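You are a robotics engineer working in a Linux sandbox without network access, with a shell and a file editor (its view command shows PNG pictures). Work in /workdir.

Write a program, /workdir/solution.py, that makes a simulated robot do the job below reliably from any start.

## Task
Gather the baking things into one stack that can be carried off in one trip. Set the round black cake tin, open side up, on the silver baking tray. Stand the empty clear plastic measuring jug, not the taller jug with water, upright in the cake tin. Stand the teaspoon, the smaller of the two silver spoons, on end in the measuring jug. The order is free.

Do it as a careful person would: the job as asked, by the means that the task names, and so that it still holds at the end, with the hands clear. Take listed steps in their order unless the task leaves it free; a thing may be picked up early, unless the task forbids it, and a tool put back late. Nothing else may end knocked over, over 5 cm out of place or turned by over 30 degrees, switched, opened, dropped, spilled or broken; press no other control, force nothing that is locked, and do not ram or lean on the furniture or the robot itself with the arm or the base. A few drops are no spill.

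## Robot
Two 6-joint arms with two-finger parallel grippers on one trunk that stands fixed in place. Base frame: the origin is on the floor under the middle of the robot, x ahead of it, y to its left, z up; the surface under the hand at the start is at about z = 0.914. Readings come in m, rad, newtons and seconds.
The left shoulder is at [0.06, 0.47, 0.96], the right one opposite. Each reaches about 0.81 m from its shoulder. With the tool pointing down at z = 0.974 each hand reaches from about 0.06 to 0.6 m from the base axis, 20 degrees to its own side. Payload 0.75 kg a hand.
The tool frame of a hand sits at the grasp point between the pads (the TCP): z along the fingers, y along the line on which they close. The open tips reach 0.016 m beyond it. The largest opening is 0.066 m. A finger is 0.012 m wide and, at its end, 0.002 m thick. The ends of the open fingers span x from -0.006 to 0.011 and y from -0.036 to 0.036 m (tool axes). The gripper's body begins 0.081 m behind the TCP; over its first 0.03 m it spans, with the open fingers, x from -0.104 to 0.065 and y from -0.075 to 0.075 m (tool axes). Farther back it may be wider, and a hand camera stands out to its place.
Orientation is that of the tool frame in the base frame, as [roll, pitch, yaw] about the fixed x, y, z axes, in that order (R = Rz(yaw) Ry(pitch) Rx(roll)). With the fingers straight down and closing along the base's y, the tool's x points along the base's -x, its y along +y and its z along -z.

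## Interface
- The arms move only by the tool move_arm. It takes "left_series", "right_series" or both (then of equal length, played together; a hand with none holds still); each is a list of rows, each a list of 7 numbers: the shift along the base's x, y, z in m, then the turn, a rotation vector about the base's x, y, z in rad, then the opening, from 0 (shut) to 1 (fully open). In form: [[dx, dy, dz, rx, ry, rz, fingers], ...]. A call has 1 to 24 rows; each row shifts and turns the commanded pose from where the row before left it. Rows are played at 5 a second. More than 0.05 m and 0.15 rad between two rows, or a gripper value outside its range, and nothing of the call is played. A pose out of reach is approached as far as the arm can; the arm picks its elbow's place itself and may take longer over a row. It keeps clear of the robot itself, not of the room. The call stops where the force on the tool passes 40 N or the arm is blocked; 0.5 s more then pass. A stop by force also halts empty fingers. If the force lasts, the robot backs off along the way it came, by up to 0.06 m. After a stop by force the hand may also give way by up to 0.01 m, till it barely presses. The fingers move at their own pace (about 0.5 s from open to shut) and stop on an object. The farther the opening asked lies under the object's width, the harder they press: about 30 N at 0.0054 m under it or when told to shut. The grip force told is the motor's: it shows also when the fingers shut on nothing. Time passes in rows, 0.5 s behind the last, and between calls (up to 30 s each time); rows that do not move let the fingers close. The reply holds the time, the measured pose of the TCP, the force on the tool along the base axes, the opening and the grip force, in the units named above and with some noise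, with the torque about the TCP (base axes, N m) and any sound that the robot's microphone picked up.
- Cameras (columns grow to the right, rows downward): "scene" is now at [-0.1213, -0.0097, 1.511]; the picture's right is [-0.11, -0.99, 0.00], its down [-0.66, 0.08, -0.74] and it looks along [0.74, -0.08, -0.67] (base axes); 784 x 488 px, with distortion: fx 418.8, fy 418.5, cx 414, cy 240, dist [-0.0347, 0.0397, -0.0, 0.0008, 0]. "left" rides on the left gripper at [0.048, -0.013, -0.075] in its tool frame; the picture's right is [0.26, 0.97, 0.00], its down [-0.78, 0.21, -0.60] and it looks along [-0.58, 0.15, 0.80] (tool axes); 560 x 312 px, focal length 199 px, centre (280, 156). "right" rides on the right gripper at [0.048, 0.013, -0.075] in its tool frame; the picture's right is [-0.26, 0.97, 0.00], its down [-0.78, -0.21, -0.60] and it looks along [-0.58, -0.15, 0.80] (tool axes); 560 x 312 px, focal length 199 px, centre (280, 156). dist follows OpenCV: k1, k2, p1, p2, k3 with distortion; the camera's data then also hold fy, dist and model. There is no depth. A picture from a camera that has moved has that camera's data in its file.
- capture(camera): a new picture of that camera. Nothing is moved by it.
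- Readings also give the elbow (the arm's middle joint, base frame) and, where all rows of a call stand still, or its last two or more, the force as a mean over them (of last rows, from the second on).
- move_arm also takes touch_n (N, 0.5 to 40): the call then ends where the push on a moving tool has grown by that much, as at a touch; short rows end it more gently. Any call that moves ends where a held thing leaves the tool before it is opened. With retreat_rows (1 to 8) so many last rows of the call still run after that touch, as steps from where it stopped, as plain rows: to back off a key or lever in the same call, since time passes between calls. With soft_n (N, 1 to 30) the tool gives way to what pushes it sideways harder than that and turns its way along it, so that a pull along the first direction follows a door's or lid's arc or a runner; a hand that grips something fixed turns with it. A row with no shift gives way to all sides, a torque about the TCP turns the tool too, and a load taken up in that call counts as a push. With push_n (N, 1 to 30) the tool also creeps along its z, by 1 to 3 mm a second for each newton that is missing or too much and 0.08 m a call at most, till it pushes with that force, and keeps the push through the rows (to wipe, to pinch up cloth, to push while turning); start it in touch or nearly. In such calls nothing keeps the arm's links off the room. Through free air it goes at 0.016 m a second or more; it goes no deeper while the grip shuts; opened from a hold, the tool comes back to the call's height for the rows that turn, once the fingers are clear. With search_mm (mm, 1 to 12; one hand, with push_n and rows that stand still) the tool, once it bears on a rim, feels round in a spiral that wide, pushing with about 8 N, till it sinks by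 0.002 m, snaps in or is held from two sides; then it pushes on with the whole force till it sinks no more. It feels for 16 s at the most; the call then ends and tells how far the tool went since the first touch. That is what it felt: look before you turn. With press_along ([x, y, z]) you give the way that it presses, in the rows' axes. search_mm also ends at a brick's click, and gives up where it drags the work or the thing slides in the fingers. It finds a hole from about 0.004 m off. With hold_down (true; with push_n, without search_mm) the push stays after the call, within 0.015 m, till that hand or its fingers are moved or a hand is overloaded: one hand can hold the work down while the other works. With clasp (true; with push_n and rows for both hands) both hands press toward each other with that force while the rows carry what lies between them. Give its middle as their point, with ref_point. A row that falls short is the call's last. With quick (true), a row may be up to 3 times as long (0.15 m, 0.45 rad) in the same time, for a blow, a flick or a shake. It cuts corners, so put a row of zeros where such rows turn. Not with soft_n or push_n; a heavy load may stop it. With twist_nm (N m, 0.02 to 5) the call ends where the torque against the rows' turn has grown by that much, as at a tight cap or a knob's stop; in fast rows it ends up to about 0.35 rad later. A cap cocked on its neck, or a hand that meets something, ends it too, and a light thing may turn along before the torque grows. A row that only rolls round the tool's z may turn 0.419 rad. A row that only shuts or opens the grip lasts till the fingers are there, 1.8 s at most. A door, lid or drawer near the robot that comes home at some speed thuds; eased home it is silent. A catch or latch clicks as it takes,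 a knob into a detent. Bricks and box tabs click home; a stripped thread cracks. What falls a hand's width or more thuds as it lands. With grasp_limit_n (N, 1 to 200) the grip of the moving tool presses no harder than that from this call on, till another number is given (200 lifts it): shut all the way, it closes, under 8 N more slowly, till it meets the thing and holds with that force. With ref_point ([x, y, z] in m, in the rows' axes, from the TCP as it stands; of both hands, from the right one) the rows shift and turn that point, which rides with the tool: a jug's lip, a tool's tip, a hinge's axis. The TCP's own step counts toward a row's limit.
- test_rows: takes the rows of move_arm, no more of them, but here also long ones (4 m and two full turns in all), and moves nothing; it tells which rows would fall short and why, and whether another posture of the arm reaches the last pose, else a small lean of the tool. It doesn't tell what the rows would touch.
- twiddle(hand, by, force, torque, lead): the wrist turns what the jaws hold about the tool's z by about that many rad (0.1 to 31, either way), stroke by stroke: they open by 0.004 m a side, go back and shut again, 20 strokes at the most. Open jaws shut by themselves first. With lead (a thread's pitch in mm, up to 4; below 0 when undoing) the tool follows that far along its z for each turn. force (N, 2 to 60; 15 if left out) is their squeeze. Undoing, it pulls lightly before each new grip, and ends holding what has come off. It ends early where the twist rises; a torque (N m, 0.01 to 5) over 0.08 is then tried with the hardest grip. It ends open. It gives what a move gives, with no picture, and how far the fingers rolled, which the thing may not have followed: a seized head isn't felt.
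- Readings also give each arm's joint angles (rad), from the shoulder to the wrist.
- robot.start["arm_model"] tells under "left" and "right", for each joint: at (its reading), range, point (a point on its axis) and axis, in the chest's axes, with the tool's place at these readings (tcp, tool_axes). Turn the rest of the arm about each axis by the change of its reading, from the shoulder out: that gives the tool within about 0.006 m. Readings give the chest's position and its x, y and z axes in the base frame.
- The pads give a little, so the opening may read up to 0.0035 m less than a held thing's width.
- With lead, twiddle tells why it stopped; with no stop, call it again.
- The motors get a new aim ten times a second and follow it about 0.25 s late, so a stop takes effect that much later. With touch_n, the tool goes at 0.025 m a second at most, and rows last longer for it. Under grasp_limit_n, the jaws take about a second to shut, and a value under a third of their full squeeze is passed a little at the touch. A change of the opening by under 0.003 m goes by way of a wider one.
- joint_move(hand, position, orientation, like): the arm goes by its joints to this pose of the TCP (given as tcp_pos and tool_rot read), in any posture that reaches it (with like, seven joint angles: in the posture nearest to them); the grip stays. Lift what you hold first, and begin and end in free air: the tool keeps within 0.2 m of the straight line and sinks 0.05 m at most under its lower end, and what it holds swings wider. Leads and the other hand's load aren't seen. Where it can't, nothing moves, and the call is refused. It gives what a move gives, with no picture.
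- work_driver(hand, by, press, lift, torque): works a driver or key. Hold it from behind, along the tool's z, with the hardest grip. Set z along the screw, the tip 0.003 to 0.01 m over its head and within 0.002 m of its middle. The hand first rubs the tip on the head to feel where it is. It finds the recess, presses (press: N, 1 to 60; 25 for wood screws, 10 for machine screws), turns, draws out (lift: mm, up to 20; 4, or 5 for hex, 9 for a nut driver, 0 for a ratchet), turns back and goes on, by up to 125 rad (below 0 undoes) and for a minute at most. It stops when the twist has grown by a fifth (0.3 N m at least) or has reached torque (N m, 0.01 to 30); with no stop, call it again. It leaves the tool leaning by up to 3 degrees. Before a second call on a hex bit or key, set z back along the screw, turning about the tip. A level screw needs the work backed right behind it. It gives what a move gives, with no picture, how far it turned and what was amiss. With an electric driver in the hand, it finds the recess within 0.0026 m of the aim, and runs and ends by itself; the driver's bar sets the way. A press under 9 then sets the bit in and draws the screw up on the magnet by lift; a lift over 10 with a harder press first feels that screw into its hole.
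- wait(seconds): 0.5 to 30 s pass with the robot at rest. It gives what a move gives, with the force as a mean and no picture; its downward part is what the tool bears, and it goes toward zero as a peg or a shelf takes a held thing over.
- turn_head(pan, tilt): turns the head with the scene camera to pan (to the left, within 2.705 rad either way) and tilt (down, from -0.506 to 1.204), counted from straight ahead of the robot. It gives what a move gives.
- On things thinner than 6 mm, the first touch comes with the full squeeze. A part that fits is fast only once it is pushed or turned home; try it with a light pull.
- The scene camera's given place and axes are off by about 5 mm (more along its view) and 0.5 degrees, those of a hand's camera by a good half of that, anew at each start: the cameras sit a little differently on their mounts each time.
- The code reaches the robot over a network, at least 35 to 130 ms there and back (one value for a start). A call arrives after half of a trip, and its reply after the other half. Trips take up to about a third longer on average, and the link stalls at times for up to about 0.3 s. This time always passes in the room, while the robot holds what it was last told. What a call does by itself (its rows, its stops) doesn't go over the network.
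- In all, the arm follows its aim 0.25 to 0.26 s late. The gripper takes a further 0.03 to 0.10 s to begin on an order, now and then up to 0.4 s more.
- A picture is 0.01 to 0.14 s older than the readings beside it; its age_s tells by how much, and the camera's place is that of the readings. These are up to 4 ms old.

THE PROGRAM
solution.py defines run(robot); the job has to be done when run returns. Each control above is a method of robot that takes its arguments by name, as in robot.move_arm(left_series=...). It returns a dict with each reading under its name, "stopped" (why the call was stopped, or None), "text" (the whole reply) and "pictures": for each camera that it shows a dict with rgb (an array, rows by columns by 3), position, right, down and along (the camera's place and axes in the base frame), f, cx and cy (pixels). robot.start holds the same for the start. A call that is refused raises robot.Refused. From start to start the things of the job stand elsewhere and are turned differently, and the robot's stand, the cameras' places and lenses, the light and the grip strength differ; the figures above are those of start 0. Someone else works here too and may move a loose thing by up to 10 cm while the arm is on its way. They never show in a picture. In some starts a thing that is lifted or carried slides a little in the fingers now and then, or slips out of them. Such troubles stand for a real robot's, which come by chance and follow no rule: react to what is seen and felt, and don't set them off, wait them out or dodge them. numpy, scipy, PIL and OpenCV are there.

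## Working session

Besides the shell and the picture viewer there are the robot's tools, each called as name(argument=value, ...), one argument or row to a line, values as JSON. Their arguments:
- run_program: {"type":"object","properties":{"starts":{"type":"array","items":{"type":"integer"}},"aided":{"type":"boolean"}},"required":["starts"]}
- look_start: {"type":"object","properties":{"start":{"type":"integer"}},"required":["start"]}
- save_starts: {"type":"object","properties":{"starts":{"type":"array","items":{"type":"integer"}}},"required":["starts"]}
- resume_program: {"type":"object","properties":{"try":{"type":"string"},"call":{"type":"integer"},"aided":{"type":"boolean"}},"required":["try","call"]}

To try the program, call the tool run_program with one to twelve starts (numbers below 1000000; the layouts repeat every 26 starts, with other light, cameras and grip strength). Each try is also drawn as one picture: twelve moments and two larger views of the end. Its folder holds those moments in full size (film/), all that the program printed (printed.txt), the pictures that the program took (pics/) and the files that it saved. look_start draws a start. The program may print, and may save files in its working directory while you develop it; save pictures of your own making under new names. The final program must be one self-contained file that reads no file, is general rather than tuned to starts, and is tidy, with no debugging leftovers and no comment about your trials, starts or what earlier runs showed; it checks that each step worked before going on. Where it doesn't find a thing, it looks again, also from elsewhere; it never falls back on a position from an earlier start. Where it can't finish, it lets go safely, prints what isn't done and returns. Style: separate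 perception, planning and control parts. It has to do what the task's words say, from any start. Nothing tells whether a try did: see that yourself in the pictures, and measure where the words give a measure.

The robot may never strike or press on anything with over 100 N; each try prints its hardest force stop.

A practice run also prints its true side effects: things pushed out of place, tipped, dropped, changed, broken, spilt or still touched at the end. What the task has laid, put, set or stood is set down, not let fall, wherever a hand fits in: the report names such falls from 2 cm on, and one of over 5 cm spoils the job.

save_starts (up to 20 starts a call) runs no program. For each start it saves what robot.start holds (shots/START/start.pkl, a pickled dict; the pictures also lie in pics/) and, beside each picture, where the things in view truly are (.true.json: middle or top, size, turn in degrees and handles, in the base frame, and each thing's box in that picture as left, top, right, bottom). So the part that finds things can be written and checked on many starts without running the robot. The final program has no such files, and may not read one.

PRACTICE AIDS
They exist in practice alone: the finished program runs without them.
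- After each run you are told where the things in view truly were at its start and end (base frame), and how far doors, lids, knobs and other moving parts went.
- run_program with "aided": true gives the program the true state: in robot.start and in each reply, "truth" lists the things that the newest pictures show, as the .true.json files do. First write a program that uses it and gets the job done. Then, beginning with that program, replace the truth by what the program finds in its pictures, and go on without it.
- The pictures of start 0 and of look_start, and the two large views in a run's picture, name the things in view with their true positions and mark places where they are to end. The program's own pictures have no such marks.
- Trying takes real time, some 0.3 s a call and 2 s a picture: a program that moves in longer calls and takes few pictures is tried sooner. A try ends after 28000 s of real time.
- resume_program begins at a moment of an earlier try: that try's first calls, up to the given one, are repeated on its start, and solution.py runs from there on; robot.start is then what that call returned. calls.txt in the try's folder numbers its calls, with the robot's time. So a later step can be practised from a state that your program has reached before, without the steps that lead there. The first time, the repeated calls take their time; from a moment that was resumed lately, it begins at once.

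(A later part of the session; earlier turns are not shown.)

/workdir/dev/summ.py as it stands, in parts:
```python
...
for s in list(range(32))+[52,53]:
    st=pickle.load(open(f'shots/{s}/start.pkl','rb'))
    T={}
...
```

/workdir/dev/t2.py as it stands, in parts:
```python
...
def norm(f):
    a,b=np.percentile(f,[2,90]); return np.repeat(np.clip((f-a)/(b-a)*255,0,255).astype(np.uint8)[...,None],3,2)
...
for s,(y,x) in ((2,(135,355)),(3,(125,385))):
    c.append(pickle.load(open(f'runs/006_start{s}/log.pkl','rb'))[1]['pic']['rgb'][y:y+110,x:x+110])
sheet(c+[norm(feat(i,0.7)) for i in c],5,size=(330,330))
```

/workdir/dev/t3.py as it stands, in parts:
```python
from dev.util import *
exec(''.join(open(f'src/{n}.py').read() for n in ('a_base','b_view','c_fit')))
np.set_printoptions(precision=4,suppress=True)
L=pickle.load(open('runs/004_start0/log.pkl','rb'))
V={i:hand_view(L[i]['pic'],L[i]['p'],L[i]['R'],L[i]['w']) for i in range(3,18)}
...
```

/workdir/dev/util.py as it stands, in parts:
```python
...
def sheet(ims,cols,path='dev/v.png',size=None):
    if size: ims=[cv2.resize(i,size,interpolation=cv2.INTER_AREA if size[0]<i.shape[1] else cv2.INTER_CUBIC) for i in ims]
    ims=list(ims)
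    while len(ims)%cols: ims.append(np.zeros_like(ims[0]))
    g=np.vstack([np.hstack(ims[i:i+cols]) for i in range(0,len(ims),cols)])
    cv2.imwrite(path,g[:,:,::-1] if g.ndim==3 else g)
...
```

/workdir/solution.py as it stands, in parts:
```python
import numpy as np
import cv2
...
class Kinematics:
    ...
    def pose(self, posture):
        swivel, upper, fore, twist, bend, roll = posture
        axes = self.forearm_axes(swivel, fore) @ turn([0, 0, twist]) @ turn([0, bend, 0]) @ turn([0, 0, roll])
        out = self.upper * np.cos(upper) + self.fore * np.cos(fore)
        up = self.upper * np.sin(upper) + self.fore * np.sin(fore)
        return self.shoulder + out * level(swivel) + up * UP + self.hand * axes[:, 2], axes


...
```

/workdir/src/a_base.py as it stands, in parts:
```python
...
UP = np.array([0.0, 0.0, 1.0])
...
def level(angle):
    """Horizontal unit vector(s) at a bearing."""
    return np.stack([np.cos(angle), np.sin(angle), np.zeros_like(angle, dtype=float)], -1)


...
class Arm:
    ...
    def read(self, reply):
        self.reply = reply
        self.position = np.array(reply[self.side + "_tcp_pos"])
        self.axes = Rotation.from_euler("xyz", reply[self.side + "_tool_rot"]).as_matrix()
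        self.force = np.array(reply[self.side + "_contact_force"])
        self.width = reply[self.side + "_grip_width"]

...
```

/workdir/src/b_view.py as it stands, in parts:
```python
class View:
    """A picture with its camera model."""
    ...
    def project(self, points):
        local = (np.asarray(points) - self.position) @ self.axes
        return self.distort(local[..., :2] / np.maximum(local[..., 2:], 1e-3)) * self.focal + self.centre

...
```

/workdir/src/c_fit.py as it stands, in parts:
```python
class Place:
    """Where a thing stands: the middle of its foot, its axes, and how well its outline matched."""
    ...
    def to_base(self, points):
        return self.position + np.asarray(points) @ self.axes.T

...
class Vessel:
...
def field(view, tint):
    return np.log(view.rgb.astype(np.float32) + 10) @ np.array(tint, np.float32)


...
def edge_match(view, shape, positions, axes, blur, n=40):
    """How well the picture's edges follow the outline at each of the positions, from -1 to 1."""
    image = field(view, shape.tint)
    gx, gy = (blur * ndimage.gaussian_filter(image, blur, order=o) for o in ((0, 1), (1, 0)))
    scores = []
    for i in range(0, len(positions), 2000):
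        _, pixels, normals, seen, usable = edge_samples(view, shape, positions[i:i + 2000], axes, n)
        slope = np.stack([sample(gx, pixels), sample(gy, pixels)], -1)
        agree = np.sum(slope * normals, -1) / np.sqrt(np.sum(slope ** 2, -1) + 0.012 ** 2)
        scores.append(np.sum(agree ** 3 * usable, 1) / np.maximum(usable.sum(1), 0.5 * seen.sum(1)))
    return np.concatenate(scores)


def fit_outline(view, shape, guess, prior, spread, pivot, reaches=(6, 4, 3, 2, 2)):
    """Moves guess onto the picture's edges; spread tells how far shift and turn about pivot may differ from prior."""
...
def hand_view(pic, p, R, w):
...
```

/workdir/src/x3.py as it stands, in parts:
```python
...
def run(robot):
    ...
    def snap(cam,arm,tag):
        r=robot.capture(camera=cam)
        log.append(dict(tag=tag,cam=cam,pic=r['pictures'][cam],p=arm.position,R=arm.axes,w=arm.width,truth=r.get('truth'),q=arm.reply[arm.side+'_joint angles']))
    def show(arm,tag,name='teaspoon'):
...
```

View /workdir/dev/v.png

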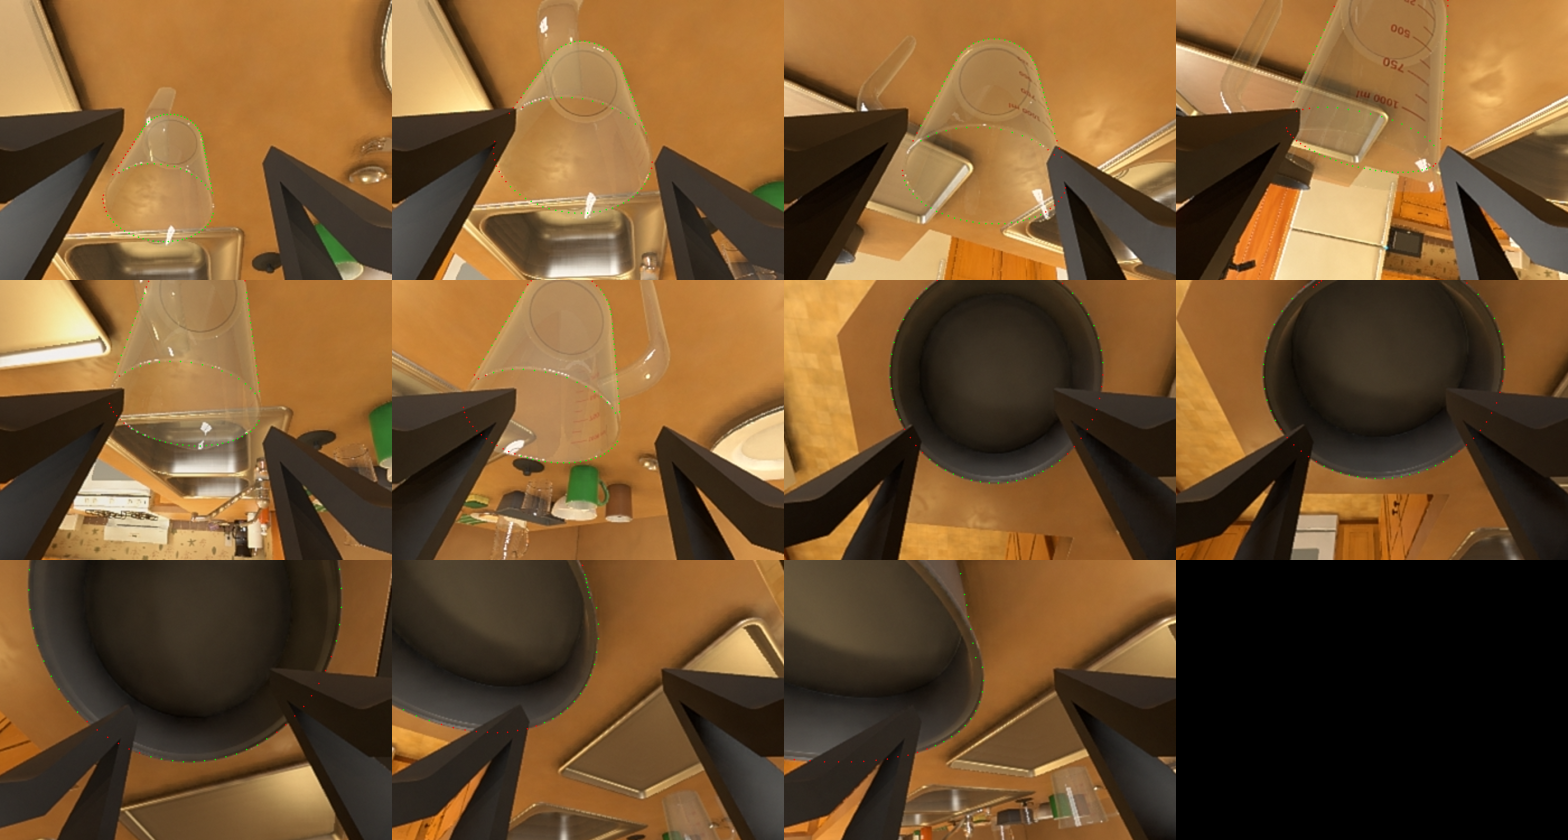

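```bash
cd /workdir; cat > dev/t4.py <<'E'
from dev.util import *
exec(''.join(open(f'src/{n}.py').read() for n in ('a_base','b_view','c_fit')))
np.set_printoptions(precision=4,suppress=True)
L=pickle.load(open('runs/004_start0/log.pkl','rb'))
V={i:hand_view(L[i]['pic'],L[i]['p'],L[i]['R'],L[i]['w']) for i in range(3,18)}
F={i:Place(*v) for i,v in pickle.load(open('dev/fits7.pkl','rb')).items()}
tr=Place([0.601,0.252,0.914]); idx=[7,8,9,11,12]
sc=[]
for f in (0.048,0.049,0.05,0.051,0.052):
  for t in (0.058,0.059,0.06,0.061):
    for fz in (0.002,0.005):
     for dr in (0,0.001):
        S2=Vessel(f,t,0.145,True,(-.7,0,1),fz,rim=t-dr)
        sc.append((np.mean([fit_outline(V[i],S2,F[i],tr,[0.03,0.03,0.008,.06,.06,.02],V[i].tcp,(3,2,2)).resid for i in idx]),f,t,fz,dr))
print(np.array(sorted(sc)[:8]))
def rect(v,o,u,w,ur,wr,s=3000):
    a,b=np.meshgrid(np.arange(*ur,1/s),np.arange(*wr,1/s)[::-1])
    px=v.project(o+a[...,None]*u+b[...,None]*w).astype(np.float32)
    f=field(v,(-.7,0,1)); lo,hi=np.percentile(cv2.remap(f,px[...,0],px[...,1],cv2.INTER_LINEAR,borderMode=cv2.BORDER_REPLICATE),[2,97])
    im=cv2.remap(np.clip((f-lo)/(hi-lo)*255,0,255).astype(np.uint8),px[...,0],px[...,1],cv2.INTER_CUBIC); im=np.repeat(im[...,None],3,2)
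    for k in range(int(np.ceil(ur[0]*100)),int(ur[1]*100)): x=int((k/100-ur[0])*s); im[::4,x]=(0,255,0); cv2.putText(im,str(k),(x,10),0,0.35,(255,0,0))
    for k in range(int(np.ceil(wr[0]*100))+1,int(wr[1]*100)): y=int((wr[1]-k/100)*s); im[y,::4]=(0,255,0); cv2.putText(im,str(k),(0,y),0,0.35,(255,0,0))
    return im
h=level(np.radians(174.))
ims=[rect(V[i],F[i].position,F[i].axes@h,F[i].axes@UP,(0.0,0.13),(0,0.16)) for i in (9,12)]
ims.append(rect(V[7],F[7].to_base(h*0.096),F[7].axes@np.cross(UP,h),F[7].axes@UP,(-0.065,0.065),(0,0.16)))
y=level(np.radians(-96.)); sp=np.array([0.304,0.337,0.921])
b=[rect(V[4],sp,y,np.cross(UP,y),(-0.08,0.08),(-0.025,0.025),3600),rect(V[6],sp,y,UP,(-0.08,0.08),(-0.025,0.025),3600)]
top=np.hstack([i[:480,:390] for i in ims]); bot=np.hstack(b)
cv2.imwrite('dev/v.png',np.vstack([top[:,:1150],bot[:,:1150]])[:,:,::-1])
E
python3 -m dev.t4
```

```text
[[0.2065 0.049  0.059  0.002  0.001 ]
 [0.208  0.05   0.06   0.002  0.001 ]
 [0.2104 0.048  0.058  0.005  0.001 ]
 [0.2121 0.05   0.059  0.002  0.001 ]
 [0.2167 0.049  0.058  0.005  0.001 ]
 [0.2168 0.049  0.059  0.005  0.001 ]
 [0.2199 0.049  0.058  0.002  0.001 ]
 [0.2243 0.049  0.06   0.002  0.001 ]]
```

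View /workdir/dev/v.png

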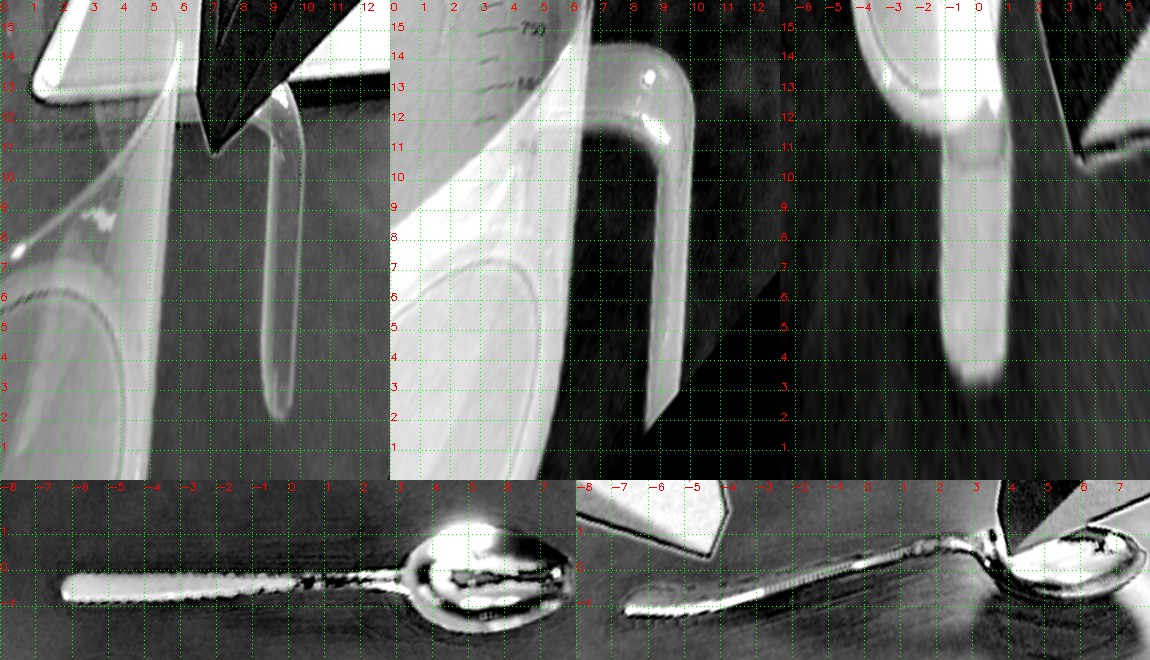

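```bash
cd /workdir; cat > dev/t5.py <<'E'
from dev.util import *
exec(''.join(open(f'src/{n}.py').read() for n in ('a_base','b_view','c_fit')))
P=[pickle.load(open(f'runs/006_start{s}/log.pkl','rb'))[0]['pic'] for s in (0,3)]+[pickle.load(open(f'shots/{s}/start.pkl','rb'))['pictures']['scene'] for s in (15,)]
a=[];b=[]
for p in P:
    v=View(p); x,y=np.meshgrid(np.arange(0.8,0.18,-0.002),np.arange(0.85,-0.2,-0.002),indexing='ij')
    px=v.project(np.stack([x,y,0*x+0.925],-1)).astype(np.float32)
    a.append(cv2.remap(v.rgb,px[...,0],px[...,1],cv2.INTER_CUBIC))
    f=cv2.remap(field(v,(-.7,0,1)),px[...,0],px[...,1],cv2.INTER_CUBIC); f-=np.median(f)
    b.append(np.repeat(np.clip(f*400+100,0,255).astype(np.uint8)[...,None],3,2))
sheet(a+b,3)
E
python3 -m dev.t5
```

```text
(no output)
```

View /workdir/dev/v.png

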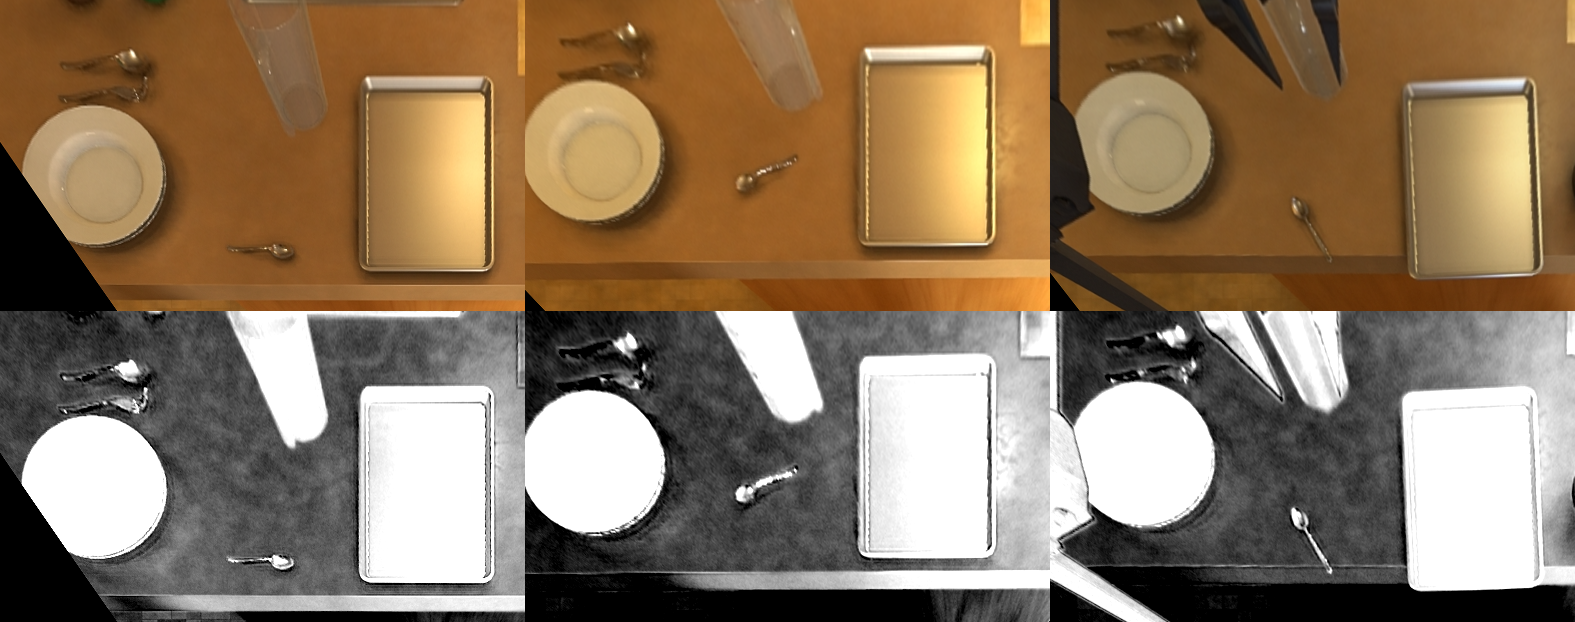

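```bash
cd /workdir; mkdir -p old; cp src/*.py old/; rm src/*; cat > src/a_base.py <<'E'
"""Stacks the cake tin on the baking tray, the measuring jug in the tin and the teaspoon in the jug."""
import numpy as np
import cv2
from scipy import ndimage
from scipy.spatial.transform import Rotation

COUNTER_Z = 0.914
WORK_AREA = ((0.18, 0.88), (-0.66, 0.72))
UP = np.array([0.0, 0.0, 1.0])


# ============================== geometry ==============================

def turn(rotvec):
    return Rotation.from_rotvec(rotvec).as_matrix()


def about(axis, angle):
    """Rotation matrices about a coordinate axis (0, 1 or 2) for one angle or many."""
    return turn(np.multiply.outer(angle, np.eye(3)[axis]))


def rotvec_of(matrix):
    return Rotation.from_matrix(matrix).as_rotvec()


def length(v):
    return np.linalg.norm(v, axis=-1)


def unit(v):
    return v / length(v)[..., None]


def wrap(angle):
    return (angle + np.pi) % (2 * np.pi) - np.pi


def level(angle):
    """Horizontal unit vectors at the given bearings."""
    return np.stack([np.cos(angle), np.sin(angle), np.zeros(np.shape(angle))], -1)


def bearing(v):
    return np.arctan2(v[..., 1], v[..., 0])


def flat(v):
    return v * [1.0, 1.0, 0.0]


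def grid(*axes):
    return np.stack(np.meshgrid(*axes, indexing="ij"), -1).reshape(-1, len(axes))


class Place:
    """A position with axes; for a thing that was seen, also how well its shape matched the picture."""

    def __init__(self, position, axes=None, match=0.0):
        self.position = np.array(position, float)
        self.axes = np.eye(3) if axes is None else axes
        self.match = match

    @property
    def yaw(self):
        return bearing(self.axes[:, 0])

    @property
    def tilt(self):
        return np.arccos(np.clip(self.axes[2, 2], -1, 1))

    def to_base(self, points):
        return self.position + np.asarray(points) @ self.axes.T

    def to_own(self, points):
        return (np.asarray(points) - self.position) @ self.axes

    def shifted(self, shift):
        return Place(self.position + shift, self.axes, self.match)

    def relative(self, other):
        """The other place in this one's axes."""
        return Place(self.to_own(other.position), self.axes.T @ other.axes)

    def carrying(self, relative):
        """The inverse of relative."""
        return Place(self.to_base(relative.position), self.axes @ relative.axes)
E
cat > src/b_shapes.py <<'E'


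# ============================== shapes ==============================
# A thing's own origin is the middle of its foot. A tint weighs the log colour channels so that
# the thing is brighter than the counter. An outline is given, for each eye point in own axes, as
# points, tangents, inward directions and visibility.

PALE = (-0.7, 0.0, 1.0)
DARK = (-1.0, 0.0, 0.5)


class Vessel:
    """An open, round, slightly tapered vessel."""

    def __init__(self, name, foot, top, rim, height, floor, clear):
        self.name, self.foot, self.top, self.rim = name, foot, top, rim
        self.height, self.floor, self.clear = height, floor, clear
        self.taper = (top - foot) / height
        self.tint = PALE if clear else DARK

    def radius(self, z):
        return self.foot + self.taper * z

    def outline(self, eyes, n):
        eyes = eyes[:, None, :]
        facing = bearing(eyes)
        near_half = np.arccos(np.clip(self.radius(eyes[..., 2]) / np.maximum(length(flat(eyes)), 1e-6), -1, 1))
        around = np.linspace(-np.pi, np.pi, n, endpoint=False)
        out = level(facing + around)
        near = np.abs(around) < near_half
        rim_seen = np.abs(np.abs(around) - near_half) > 0.25 if self.clear else ~near
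        parts = [(self.rim * out + self.height * UP, np.cross(UP, out), -UP - self.taper * out, rim_seen),
                 (self.foot * out + 0.003 * UP, np.cross(UP, out), UP + self.taper * out, near)]
        z = np.linspace(0.1, 0.9, n // 4 if self.clear else n // 10)[:, None] * self.height
        for side in (-1, 1):
            out = level(facing + side * near_half) + np.zeros_like(z)
            seen = np.broadcast_to(near_half > 0.3, out.shape[:2])
            parts.append((self.radius(z) * out + z * UP, UP + self.taper * out, -out, seen))
        return [np.concatenate(column, 1) for column in zip(*parts)]

    def hull(self):
        out = level(np.linspace(0, 2 * np.pi, 32))
        return np.concatenate([self.foot * out, self.rim * out + self.height * UP])


class Tray:
    """A shallow rectangle with round corners, its long side along x."""
    name, tint = "baking tray", PALE
    half, corner, height, floor = np.array([0.195, 0.135]), 0.02, 0.017, 0.004

    def outline(self, eyes, n):
        points, inward = [], []
        for out in level(np.arange(4) * np.pi / 2):
            along = np.cross(UP, out)
            span = np.abs(along[:2]) @ self.half - self.corner
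            for s in np.linspace(-span, span, n // 4):
                points.append(out * (np.abs(out[:2]) @ self.half) + s * along + self.height * UP)
                inward.append(-out)
        columns = (np.array(points), np.cross(UP, inward), np.array(inward), np.ones(len(points), bool))
        return [np.broadcast_to(c, (len(eyes),) + c.shape) for c in columns]

    def hull(self):
        return grid([-self.half[0], self.half[0]], [-self.half[1], self.half[1]], [0.0, self.height])


class Spoon:
    """A spoon lying along x with its bowl at +x; scale 1 is the teaspoon."""
    name = "teaspoon"

    def __init__(self, scale=1.0):
        self.scale = scale
        self.half_length = 0.07 * scale

    def arch(self, x):
        return self.scale * np.interp(x / self.scale, [-0.07, -0.05, 0.012, 0.028, 0.07], [0.003, 0.002, 0.012, 0.007, 0.008])

    def pattern(self, spacing, blur):
        """Points on and around the spoon, and how much of it a blurred picture shows at each."""
        border = 0.01 + 2 * blur
        rows = int((0.015 * self.scale + border) / spacing)
        x, y = grid(np.arange(-self.half_length - border, self.half_length + border, spacing),
                    np.arange(-rows, rows + 1) * spacing).T / self.scale
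        handle = np.maximum(np.abs(y) - np.interp(x, [-0.05, 0.01], [0.004, 0.0026]), np.abs(x + 0.02) - 0.05)
        u, v = (x - 0.047) / 0.023, y / 0.0145
        oval = np.hypot(u, v) + 1e-6
        bowl = (oval - 1) * oval / (np.hypot(u / 0.023, v / 0.0145) + 1e-4)
        outside = np.minimum(handle, bowl) * self.scale
        points = np.stack([x * self.scale, y * self.scale, self.arch(x * self.scale)], -1)
        keep = outside < border
        return points[keep], 0.5 - 0.5 * np.tanh(outside[keep] / (1.2 * blur))


TIN = Vessel("cake tin", foot=0.100, top=0.102, rim=0.105, height=0.074, floor=0.004, clear=False)
JUG = Vessel("measuring jug", foot=0.0497, top=0.060, rim=0.059, height=0.145, floor=0.004, clear=True)
JUG_HANDLE = np.array([[0.066, 0, 0.132], [0.074, 0, 0.132], [0.082, 0, 0.132], [0.091, 0, 0.127]]
                      + [[0.096 - 0.005 * s, 0, 0.114 - 0.082 * s] for s in np.linspace(0, 1, 12)])
JUG_HANDLE_SECTION = (0.0045, 0.011)
TRAY = Tray()
TEASPOON, BIG_SPOON = Spoon(), Spoon(1.35)

MAX_OPENING = 0.066
TIP_REACH = 0.016


def finger_corners(side, width):
    """Corners of one finger in tool axes."""
    return np.array([[0.002 + sign * x, side * (width / 2 + y), z]
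                     for z, x, thick in ((0.018, 0.005, 0.003), (-0.042, 0.028, 0.028), (-0.06, 0.022, 0.028))
                     for sign in (-1, 1) for y in (0, thick)])


# The gripper behind its fingers, as groups of points in tool axes: rails, camera, bracket and wrist.
GRIPPER_BODY = [grid([-0.03, 0.0, 0.026], np.linspace(-0.075, 0.075, 7), [-0.07, -0.095]),
                np.concatenate([grid([0.026, 0.04, 0.062], [-0.022, 0, 0.022], [-0.078]), grid([0.05], [-0.022, 0.022], [-0.066])]),
                np.concatenate([grid([x], [-0.025, 0, 0.025], [z]) for x, z in (
                    (-0.04, -0.08), (-0.065, -0.105), (-0.087, -0.099), (-0.108, -0.092), (-0.118, -0.115), (-0.07, -0.132))]),
                grid([-0.036, 0.036], [-0.036, 0.036], np.linspace(-0.11, -0.23, 5))]
E
cat > src/c_percep.py <<'E'


# ============================== perception ==============================

class View:
    """A picture with its camera model and a mask of the pixels that nothing is known to hide."""

    def __init__(self, picture):
        self.rgb = np.asarray(picture["rgb"])
        self.position = np.array(picture["position"], float)
        u, _, vt = np.linalg.svd(np.stack([picture["right"], picture["down"], picture["along"]], 1))
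        self.axes = u @ vt
        self.focal = np.array([picture["f"], picture.get("fy", picture["f"])], float)
        self.centre = np.array([picture["cx"], picture["cy"]], float) - 0.5
        self.dist = np.array(picture.get("dist", np.zeros(5)), float)
        self.usable = np.zeros(self.rgb.shape[:2], np.uint8)
        self.usable[5:-5, 5:-5] = 1
        self.log = np.log(self.rgb.astype(np.float32) + 10)

    def distort(self, xy):
        k1, k2, p1, p2, k3 = self.dist
        x, y = xy[..., 0], xy[..., 1]
        r2 = np.minimum(x * x + y * y, 3.0)
        radial = 1 + r2 * (k1 + r2 * (k2 + r2 * k3))
        return np.stack([x * radial + 2 * p1 * x * y + p2 * (r2 + 2 * x * x),
                         y * radial + 2 * p2 * x * y + p1 * (r2 + 2 * y * y)], -1)

    def project(self, points):
        local = (np.asarray(points) - self.position) @ self.axes
        xy = np.clip(local[..., :2] / np.maximum(local[..., 2:], 1e-3), -20, 20)
        return self.distort(xy) * self.focal + self.centre

    def scale(self, point):
        """Pixels per metre at a point."""
        return self.focal[0] / max((point - self.position) @ self.axes[:, 2], 0.03)

    def tinted(self, tint):
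        return self.log @ np.array(tint, np.float32)

    def without(self, solids, margin):
        """A copy in which the given convex solids, grown by margin pixels, are masked out."""
        hidden = np.zeros_like(self.usable)
        for corners in solids:
            ahead = corners[(corners - self.position) @ self.axes[:, 2] > 0.005]
            if len(ahead) > 2:
                cv2.fillConvexPoly(hidden, cv2.convexHull(np.round(self.project(ahead)).astype(np.int32)), 1)
        view = copy.copy(self)
        view.usable = self.usable * (cv2.dilate(hidden, np.ones((2 * margin + 1,) * 2, np.uint8)) == 0)
        return view


def sample(image, pixels, order=1):
    return ndimage.map_coordinates(image, [pixels[..., 1], pixels[..., 0]], order=order, mode="nearest")


def peaks(positions, scores, apart, count):
    """Indices of the best scores that lie some way apart."""
    chosen = []
    for i in np.argsort(-scores)[:3000]:
        if all(length(positions[i] - positions[j]) > apart for j in chosen):
            chosen.append(i)
            if len(chosen) == count:
                break
    return chosen


def area_points(spacing, z, around=None, radius=0.0):
    """A level grid over the work area, or over a disc around a point."""
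    if around is None:
        return grid(np.arange(*WORK_AREA[0], spacing), np.arange(*WORK_AREA[1], spacing), [z])
    steps = np.arange(-int(radius / spacing), int(radius / spacing) + 1) * spacing
    offsets = grid(steps, steps, [0.0])
    return flat(around) + z * UP + offsets[length(offsets) <= radius]


def best_of(places):
    return max(places, key=lambda place: place.match)


def outline_samples(view, shape, positions, axes, n):
    """For each position: outline points, their pixels, inward picture normals, visibility and usability."""
    points, tangents, inward, seen = shape.outline((view.position - positions) @ axes, n)
    points = positions[:, None] + points @ axes.T
    pixels = view.project(points)
    along = view.project(points + 1e-3 * tangents @ axes.T) - pixels
    normals = unit(np.stack([-along[..., 1], along[..., 0]], -1) + 1e-9)
    normals *= np.sign(np.sum(normals * (view.project(points + 1e-3 * inward @ axes.T) - pixels), -1, keepdims=True))
    return points, pixels, normals, seen, seen & (sample(view.usable, pixels, 0) > 0)


def slopes(view, tint, blur):
    image = view.tinted(tint)
    return [blur * ndimage.gaussian_filter(image, blur, order=order) for order in ((0, 1), (1, 0))]


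def edge_agreement(slope_images, pixels, normals):
    """1 where the picture rises clearly along the normal, 0 where it is flat or rises another way."""
    slope = np.stack([sample(image, pixels) for image in slope_images], -1)
    return (np.sum(slope * normals, -1) / np.hypot(length(slope), 0.012)) ** 3


def outline_match(view, shape, positions, axes, blur, n=40):
    """How well the picture's edges follow the outline at each of the positions, from -1 to 1."""
    slope_images, scores = slopes(view, shape.tint, blur), []
    for i in range(0, len(positions), 2000):
        _, pixels, normals, seen, usable = outline_samples(view, shape, positions[i:i + 2000], axes, n)
        agreement = edge_agreement(slope_images, pixels, normals)
        scores.append(np.sum(agreement * usable, 1) / np.maximum(usable.sum(1), 0.6 * seen.sum(1)))
    return np.concatenate(scores)


def fit_outline(view, shape, guess, spread, prior=None, pivot=None, reaches=(6, 4, 3, 2, 2)):
    """Moves guess onto the picture's edges. Spread tells how far it may shift, and turn about pivot, from prior."""
    prior = prior or guess
    pivot = prior.position if pivot is None else pivot
    image = ndimage.gaussian_filter(view.tinted(shape.tint), 0.7)
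    stiffness = np.asarray(spread, float) ** -2

    def placed(x):
        swing = turn(x[3:])
        return Place(pivot + swing @ (prior.position - pivot) + x[:3], swing @ prior.axes)

    x = np.concatenate([np.zeros(3), rotvec_of(guess.axes @ prior.axes.T)])
    x[:3] = guess.position - placed(x).position
    for reach in reaches:
        place = placed(x)
        points, pixels, normals, _, usable = outline_samples(view, shape, place.position[None], place.axes, 100)
        own, pixels, normals = place.to_own(points[usable]), pixels[usable], normals[usable]
        if len(own) < 12:
            return place
        steps = np.arange(-reach, reach + 0.01, 0.2)
        profiles = sample(image, pixels[:, None] + steps[:, None] * normals[:, None])
        rise = ndimage.gaussian_filter1d(np.gradient(profiles, 0.2, axis=1), 2.5, axis=1)
        best = np.argmax(rise * np.exp(-0.5 * (steps / reach) ** 2), 1)
        strength = np.clip(rise[np.arange(len(best)), best] / 0.04, 0, 1) * (best > 0) * (best < len(steps) - 1)
        jacobian = np.stack([np.sum((view.project(placed(x + 1e-4 * e).to_base(own)) - pixels) * normals, -1) / 1e-4
                             for e in np.eye(6)], 1)
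        change = np.zeros(6)
        for tolerance in np.array([1.0, 0.6, 0.35, 0.3]) * reach:
            weight = 0.45 * strength / (1 + ((steps[best] - jacobian @ change) / tolerance) ** 2) ** 2
            change = np.linalg.solve(jacobian.T @ (weight[:, None] * jacobian) + np.diag(stiffness),
                                     jacobian.T @ (weight * steps[best]) - stiffness * x)
        x = x + change
    place = placed(x)
    place.match = outline_match(view, shape, place.position[None], place.axes, 1.0, 100)[0]
    return place


STANDING = (0.05, 0.05, 0.004, 0.005, 0.005, 0.3)


def find_vessel(view, vessel, z=COUNTER_Z, around=None, radius=0.0):
    """The best match for a vessel that stands upright at height z."""
    positions = area_points(0.01 if around is None else 0.006, z, around, radius)
    scores = outline_match(view, vessel, positions, np.eye(3), 1.8)
    fit = best_of(fit_outline(view, vessel, Place(positions[i]), STANDING) for i in peaks(positions, scores, 0.02, 5))
    return Place(fit.position, match=fit.match)


def find_tray(view, around=None, radius=0.0):
    positions = area_points(0.02, COUNTER_Z, around, radius)
    yaws = np.radians(np.arange(-90, 90, 7.5))
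    scores = np.array([outline_match(view, TRAY, positions, about(2, yaw), 3.0, 32) for yaw in yaws])
    guesses = [Place(positions[i], about(2, yaws[np.argmax(scores[:, i])])) for i in peaks(positions, scores.max(0), 0.025, 6)]
    return best_of(fit_outline(view, TRAY, guess, STANDING, reaches=(10, 7, 5, 3, 2, 2)) for guess in guesses)


def sight_vessel(view, vessel, expected, tcp):
    """Finds a vessel in a hand camera's view, in the frame in which that arm reads its own pose."""
    across = np.linalg.svd((expected.position + UP * vessel.height / 2 - view.position)[None])[2][1:]
    steps = np.linspace(-0.05, 0.05, 21)
    positions = expected.position + grid(steps, steps) @ across
    scores = outline_match(view, vessel, positions, expected.axes, 2.5)
    return best_of(fit_outline(view, vessel, Place(positions[i], expected.axes), (0.03, 0.03, 0.008, 0.05, 0.05, 0.01),
                               expected, tcp, (9, 6, 4, 3, 2, 2)) for i in peaks(positions, scores, 0.012, 4))


HANDLE_YAWS = np.radians(np.arange(-180, 180, 2.0))


def handle_evidence(view, jug):
    """For each of HANDLE_YAWS, how clearly the view shows both edges of the jug's handle there."""
    axes = jug.axes @ about(2, HANDLE_YAWS - jug.yaw)
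    tangent = unit(np.gradient(JUG_HANDLE, axis=0))
    centre = jug.position + np.einsum("mij,nj->mni", axes, JUG_HANDLE)
    thin = np.einsum("mij,nj->mni", axes, np.cross(tangent, [0, 1, 0]))
    across = unit(np.cross(np.einsum("mij,nj->mni", axes, tangent), centre - view.position))
    half = np.hypot(JUG_HANDLE_SECTION[0] * np.sum(across * thin, -1), JUG_HANDLE_SECTION[1] * np.sum(across * axes[:, None, :, 1], -1))
    slope_images, sides = slopes(view, PALE, 1.0), []
    for side in (-1, 1):
        pixels = view.project(centre + side * half[..., None] * across)
        agreement = edge_agreement(slope_images, pixels, unit(view.project(centre) - pixels + 1e-9))
        sides.append(np.mean(agreement * sample(view.usable, pixels, 0), 1))
    return np.minimum(*sides)


def glitter(view, scale, blur):
    """How much each pixel differs from its surroundings, as polished cutlery does, from 0 to 1."""
    window = int(np.clip(0.07 * scale, 15, 151)) // 2 * 2 + 1
    difference = view.log - np.log(cv2.medianBlur(np.ascontiguousarray(view.rgb), window).astype(np.float32) + 10)
    pale, light = difference @ np.array(PALE, np.float32), difference[..., 1]
    standing_out = np.maximum(np.abs(pale) / 0.16, np.maximum(light / 0.25, (-light - 0.2) / 0.3))
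    return ndimage.gaussian_filter(np.clip(standing_out, 0, 1) ** 2, max(blur * scale, 0.5))


def spoon_match(view, image, pattern, positions, axes):
    """Correlation of a glitter image with the spoon's pattern, for each position and its axes."""
    points, wanted = pattern
    scores = []
    for i in range(0, len(positions), 500):
        pixels = view.project(positions[i:i + 500, None] + points @ axes[i:i + 500].transpose(0, 2, 1))
        weight = sample(view.usable, pixels, 0) + 1e-6
        share = weight.mean(1)
        weight /= weight.sum(1, keepdims=True)
        seen = sample(image, pixels)
        seen = seen - np.sum(weight * seen, 1, keepdims=True)
        model = wanted - np.sum(weight * wanted, 1, keepdims=True)
        spread = np.sqrt((np.sum(weight * seen ** 2, 1) + 0.04 ** 2) * np.sum(weight * model ** 2, 1))
        scores.append(np.sum(weight * seen * model, 1) / spread * np.minimum(1, share / 0.45))
    return np.concatenate(scores)


def climb(score, steps, rounds):
    """Pattern search from zero for the parameters that score best; score rates rows of parameters."""
    moves = grid(*[[0.0, -s, s] if s else [0.0] for s in steps])
    x, value = np.zeros(len(steps)), 0.0
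    for _ in range(6 * rounds):
        values = score(x + moves)
        best = np.argmax(values)
        x, value = x + moves[best], values[best]
        if best == 0:
            moves, rounds = moves / 2, rounds - 1
            if not rounds:
                break
    return x, value


def fit_spoon(view, image, spoon, guess, blur, free_depth=False):
    """Slides and turns a lying spoon onto the picture; with free_depth, its size tells its distance."""
    pattern = spoon.pattern(max(blur, 0.0015), blur)
    ray = unit(guess.position - view.position)

    def poses(x):
        return guess.position + x[:, :2] @ guess.axes.T[:2] + x[:, 3:] * ray, about(2, x[:, 2]) @ guess.axes

    def score(x):
        return spoon_match(view, image, pattern, *poses(x)) - 0.01 * (x[:, 3] / 0.01) ** 2

    x, match = climb(score, (0.004, 0.002, 0.04, 0.004 if free_depth else 0), 3)
    position, axes = poses(x[None])
    return Place(position[0], axes[0], match)


def find_teaspoon(view, around=None, radius=0.0):
    """The best match for a lying spoon, leaving out those that the bigger spoon's shape explains better."""
    bowl = np.array([0.047, 0.0, 0.008])
    sites = area_points(0.006, COUNTER_Z + bowl[2], around, radius)
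    scale = view.scale(sites.mean(0))
    image = glitter(view, scale, 0.003)
    ring = level(np.arange(12) * np.pi / 6)
    inner, outer = (sample(image, view.project(sites[:, None] + r * ring)).mean(1) for r in (0.007, 0.03))
    sites = sites[peaks(sites, (inner - outer) * sample(view.usable, view.project(sites), 0), 0.007, 150)]
    yaws = np.radians(np.arange(0, 360, 6))
    axes = about(2, np.tile(yaws, len(sites)))
    positions = np.repeat(sites, len(yaws), 0) - axes @ bowl
    scores = spoon_match(view, image, TEASPOON.pattern(0.005, 0.003), positions, axes)
    blur = max(0.8 / scale, 0.001)
    image, found = glitter(view, scale, blur), []
    for i in peaks(positions, scores, 0.015, 6):
        small = fit_spoon(view, image, TEASPOON, Place(positions[i], axes[i]), blur)
        big = fit_spoon(view, image, BIG_SPOON, small.shifted(-0.018 * small.axes[:, 0]), blur)
        found.append(small if small.match > big.match else Place(small.position, small.axes))
    return best_of(found)
E
sed -i 's/^import numpy as np/import copy\n\nimport numpy as np/' src/a_base.py
cat > dev/t6.py <<'E'
from dev.util import *
import time
exec(''.join(open(f'src/{n}.py').read() for n in ('a_base','b_shapes','c_percep')))
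for s in list(range(32))+[52,53]:
    st=pickle.load(open(f'shots/{s}/start.pkl','rb')); T={}
    for c in ('scene','left','right'):
        for t in json.load(open(f'shots/{s}/pics/000_{c}.true.json'))['things']: T[t['name'] if 'centre' in t else 'jb']=t
    v=View(st['pictures']['scene']); out=[]; t0=time.time()
    for n,f in (('cake tin',lambda:find_vessel(v,TIN)),('baking tray',lambda:find_tray(v)),('jb',lambda:find_vessel(v,JUG)),('teaspoon',lambda:find_teaspoon(v))):
        if n not in T: continue
        p=f(); tr=np.array(T[n].get('centre',T[n].get('top'))); tr[2]=.914
        e=np.round((p.position-tr)*1000).astype(int)
        dy=np.degrees(wrap(p.yaw-np.radians(T[n]['yaw'])))
        out.append(f"{p.match:.2f} {e[0]},{e[1]},{e[2]}"+(f" {dy:.0f}d" if n=='teaspoon' else ''))
    print(s,' | '.join(out),f'{time.time()-t0:.0f}s')
E
python3 -m dev.t6
```

```text
0 0.96 1,-1,-3 | 0.99 2,-2,-4 | 0.40 -219,-569,0 | 0.81 -2,-6,0 -1d 5s
1 0.97 4,-10,2 | 0.99 3,-8,-1 | 0.83 0,-10,3 | 0.79 2,-9,0 -1d 5s
2 0.97 -5,0,-4 | 0.98 -4,-1,-7 | 0.52 -12,-6,1 | 0.78 -7,-4,0 -2d 5s
3 0.97 -1,-6,3 | 0.98 -3,-5,1 | 0.47 -177,-635,-1 | 0.80 -4,0,0 -2d 5s
4 0.96 -4,-8,5 | 0.92 -3,-7,2 | 0.42 -239,-607,1 | 0.80 -1,-7,0 1d 5s
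5 0.97 7,6,-3 | 0.98 1,4,-1 | 0.46 -77,-665,-1 | 0.76 0,3,0 1d 4s
6 0.97 -2,0,-4 | 0.92 2,-1,-5 | 0.42 -134,-517,-2 | 0.76 349,351,0 -16d 4s
7 0.97 2,1,-3 | 0.80 -1,1,-3 | 0.55 -7,-3,0 | 0.83 -2,-4,0 -1d 3s
8 0.97 -6,-2,-3 | 0.98 -7,-3,-2 | 0.47 -136,-657,-1 | 0.83 -7,-1,0 2d 3s
9 0.96 0,-6,-2 | 0.98 1,-7,-5 | 0.69 -3,-11,-1 | 0.83 0,-9,0 -2d 3s
10 0.97 4,-2,0 | 0.50 255,336,0 | 0.54 2,-5,2 | 0.85 4,-6,0 1d 3s
11 0.97 -1,-3,-7 | 0.86 2,-3,-5 | 0.62 0,-8,2 | 0.73 -71,-563,0 -147d 4s
12 0.97 -10,-6,0 | 0.98 -11,-6,0 | 0.65 -12,-7,3 | 0.87 -8,-4,0 0d 3s
13 0.97 -3,-3,-1 | 0.96 -7,-2,2 | 0.53 -7,-2,3 | 0.82 -4,0,0 1d 4s
14 0.97 5,1,2 | 0.90 6,2,1 | 0.41 -273,-623,0 | 0.89 6,2,0 1d 4s
15 0.97 11,2,-1 | 0.98 9,1,0 | 0.49 5,-1,5 | 0.88 11,0,0 1d 4s
16 0.97 -6,6,1 | 0.98 -8,8,4 | 0.69 -7,11,6 | 0.85 -3,14,0 2d 4s
17 0.97 -3,9,0 | 0.71 -5,26,-2 | 0.78 -7,9,0 -1d 3s
18 0.97 4,-7,2 | 0.91 0,-7,1 | 0.60 -3,-7,2 | 0.71 445,-773,0 -126d 4s
19 0.97 3,-10,0 | 0.98 -2,-9,1 | 0.74 -5,-10,4 | 0.84 -1,-8,0 0d 4s
20 0.94 4,-2,0 | 0.95 -1,1,5 | 0.48 -207,-563,1 | 0.85 10,6,0 2d 4s
21 0.80 5,-4,4 | 0.95 -1,0,6 | 0.77 -3,1,9 | 0.84 4,2,0 1d 5s
22 0.97 1,1,0 | 0.99 -1,2,1 | 0.33 -177,-672,-2 | 0.76 -22,-836,0 121d 4s
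23 0.97 -10,4,-1 | 0.99 -9,4,0 | 0.43 -251,-885,0 | 0.81 -8,5,0 0d 5s
24 0.68 4,-3,4 | 0.96 -1,-2,2 | 0.34 -230,-635,-1 | 0.80 -76,-905,0 -101d 5s
25 0.97 3,3,-2 | 0.96 1,4,-1 | 0.75 308,175,0 -167d 4s
26 0.97 -5,4,-3 | 0.91 -6,3,-8 | 0.38 -219,-558,-1 | 0.83 -16,-4,0 -1d 5s
27 0.97 0,-1,-2 | 0.99 2,-1,-2 | 0.74 1,-2,3 | 0.81 3,0,0 -0d 4s
28 0.95 -7,-1,3 | 0.99 -8,-1,0 | 0.69 -14,-3,5 | 0.77 278,-58,0 -124d 4s
29 0.97 2,4,-2 | 0.93 3,3,-1 | 0.44 -182,-621,-2 | 0.79 6,1,0 -3d 4s
30 0.96 -9,5,-5 | 0.98 -2,2,-8 | 0.55 -8,-4,-2 | 0.82 -7,-2,0 1d 5s
31 0.97 -7,-1,-2 | 0.98 -6,-2,-4 | 0.52 -10,-6,-1 | 0.75 -6,-4,0 -1d 5s
52 0.97 -5,4,-4 | 0.99 -3,3,-4 | 0.42 -227,-566,-1 | 0.83 -5,1,0 -1d 4s
53 0.98 -2,-7,-1 | 0.98 -3,-7,-3 | 0.63 -8,-10,2 | 0.76 -4,-9,0 -0d 4s
```

```bash
cd /workdir; cat > dev/t7.py <<'E'
from dev.util import *
exec(''.join(open(f'src/{n}.py').read() for n in ('a_base','b_shapes','c_percep')))
a=[];b=[]
for s in (6,11,18,22,24,25,28,26):
    st=pickle.load(open(f'shots/{s}/start.pkl','rb')); T={}
    for t in json.load(open(f'shots/{s}/pics/000_scene.true.json'))['things']: T[t['name'] if 'centre' in t else 'jb']=t
    v=View(st['pictures']['scene']); c=np.array(T['teaspoon']['centre']); x,y=v.project(c).astype(int)
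    sc=v.scale(np.array([.53,0,.92])); g=glitter(v,sc,0.8/sc); c[2]=.914
    f=fit_spoon(v,g,TEASPOON,Place(c,about(2,np.radians(T['teaspoon']['yaw']))),0.8/sc); f2=fit_spoon(v,g,BIG_SPOON,f.shifted(-.018*f.axes[:,0]),0.8/sc)
    print(s,round(f.match,2),round(f2.match,2))
    a.append(v.rgb[y-50:y+50,x-50:x+50]); b.append(np.repeat((g[y-50:y+50,x-50:x+50,None]*255).astype(np.uint8),3,2))
sheet(a+b,8,size=(200,200))
E
python3 -m dev.t7
```

```text
6 0.66 0.57
11 0.71 0.68
18 0.7 0.49
22 0.73 0.8
24 0.79 0.73
25 0.75 0.75
28 0.73 0.7
26 0.65 0.66
```

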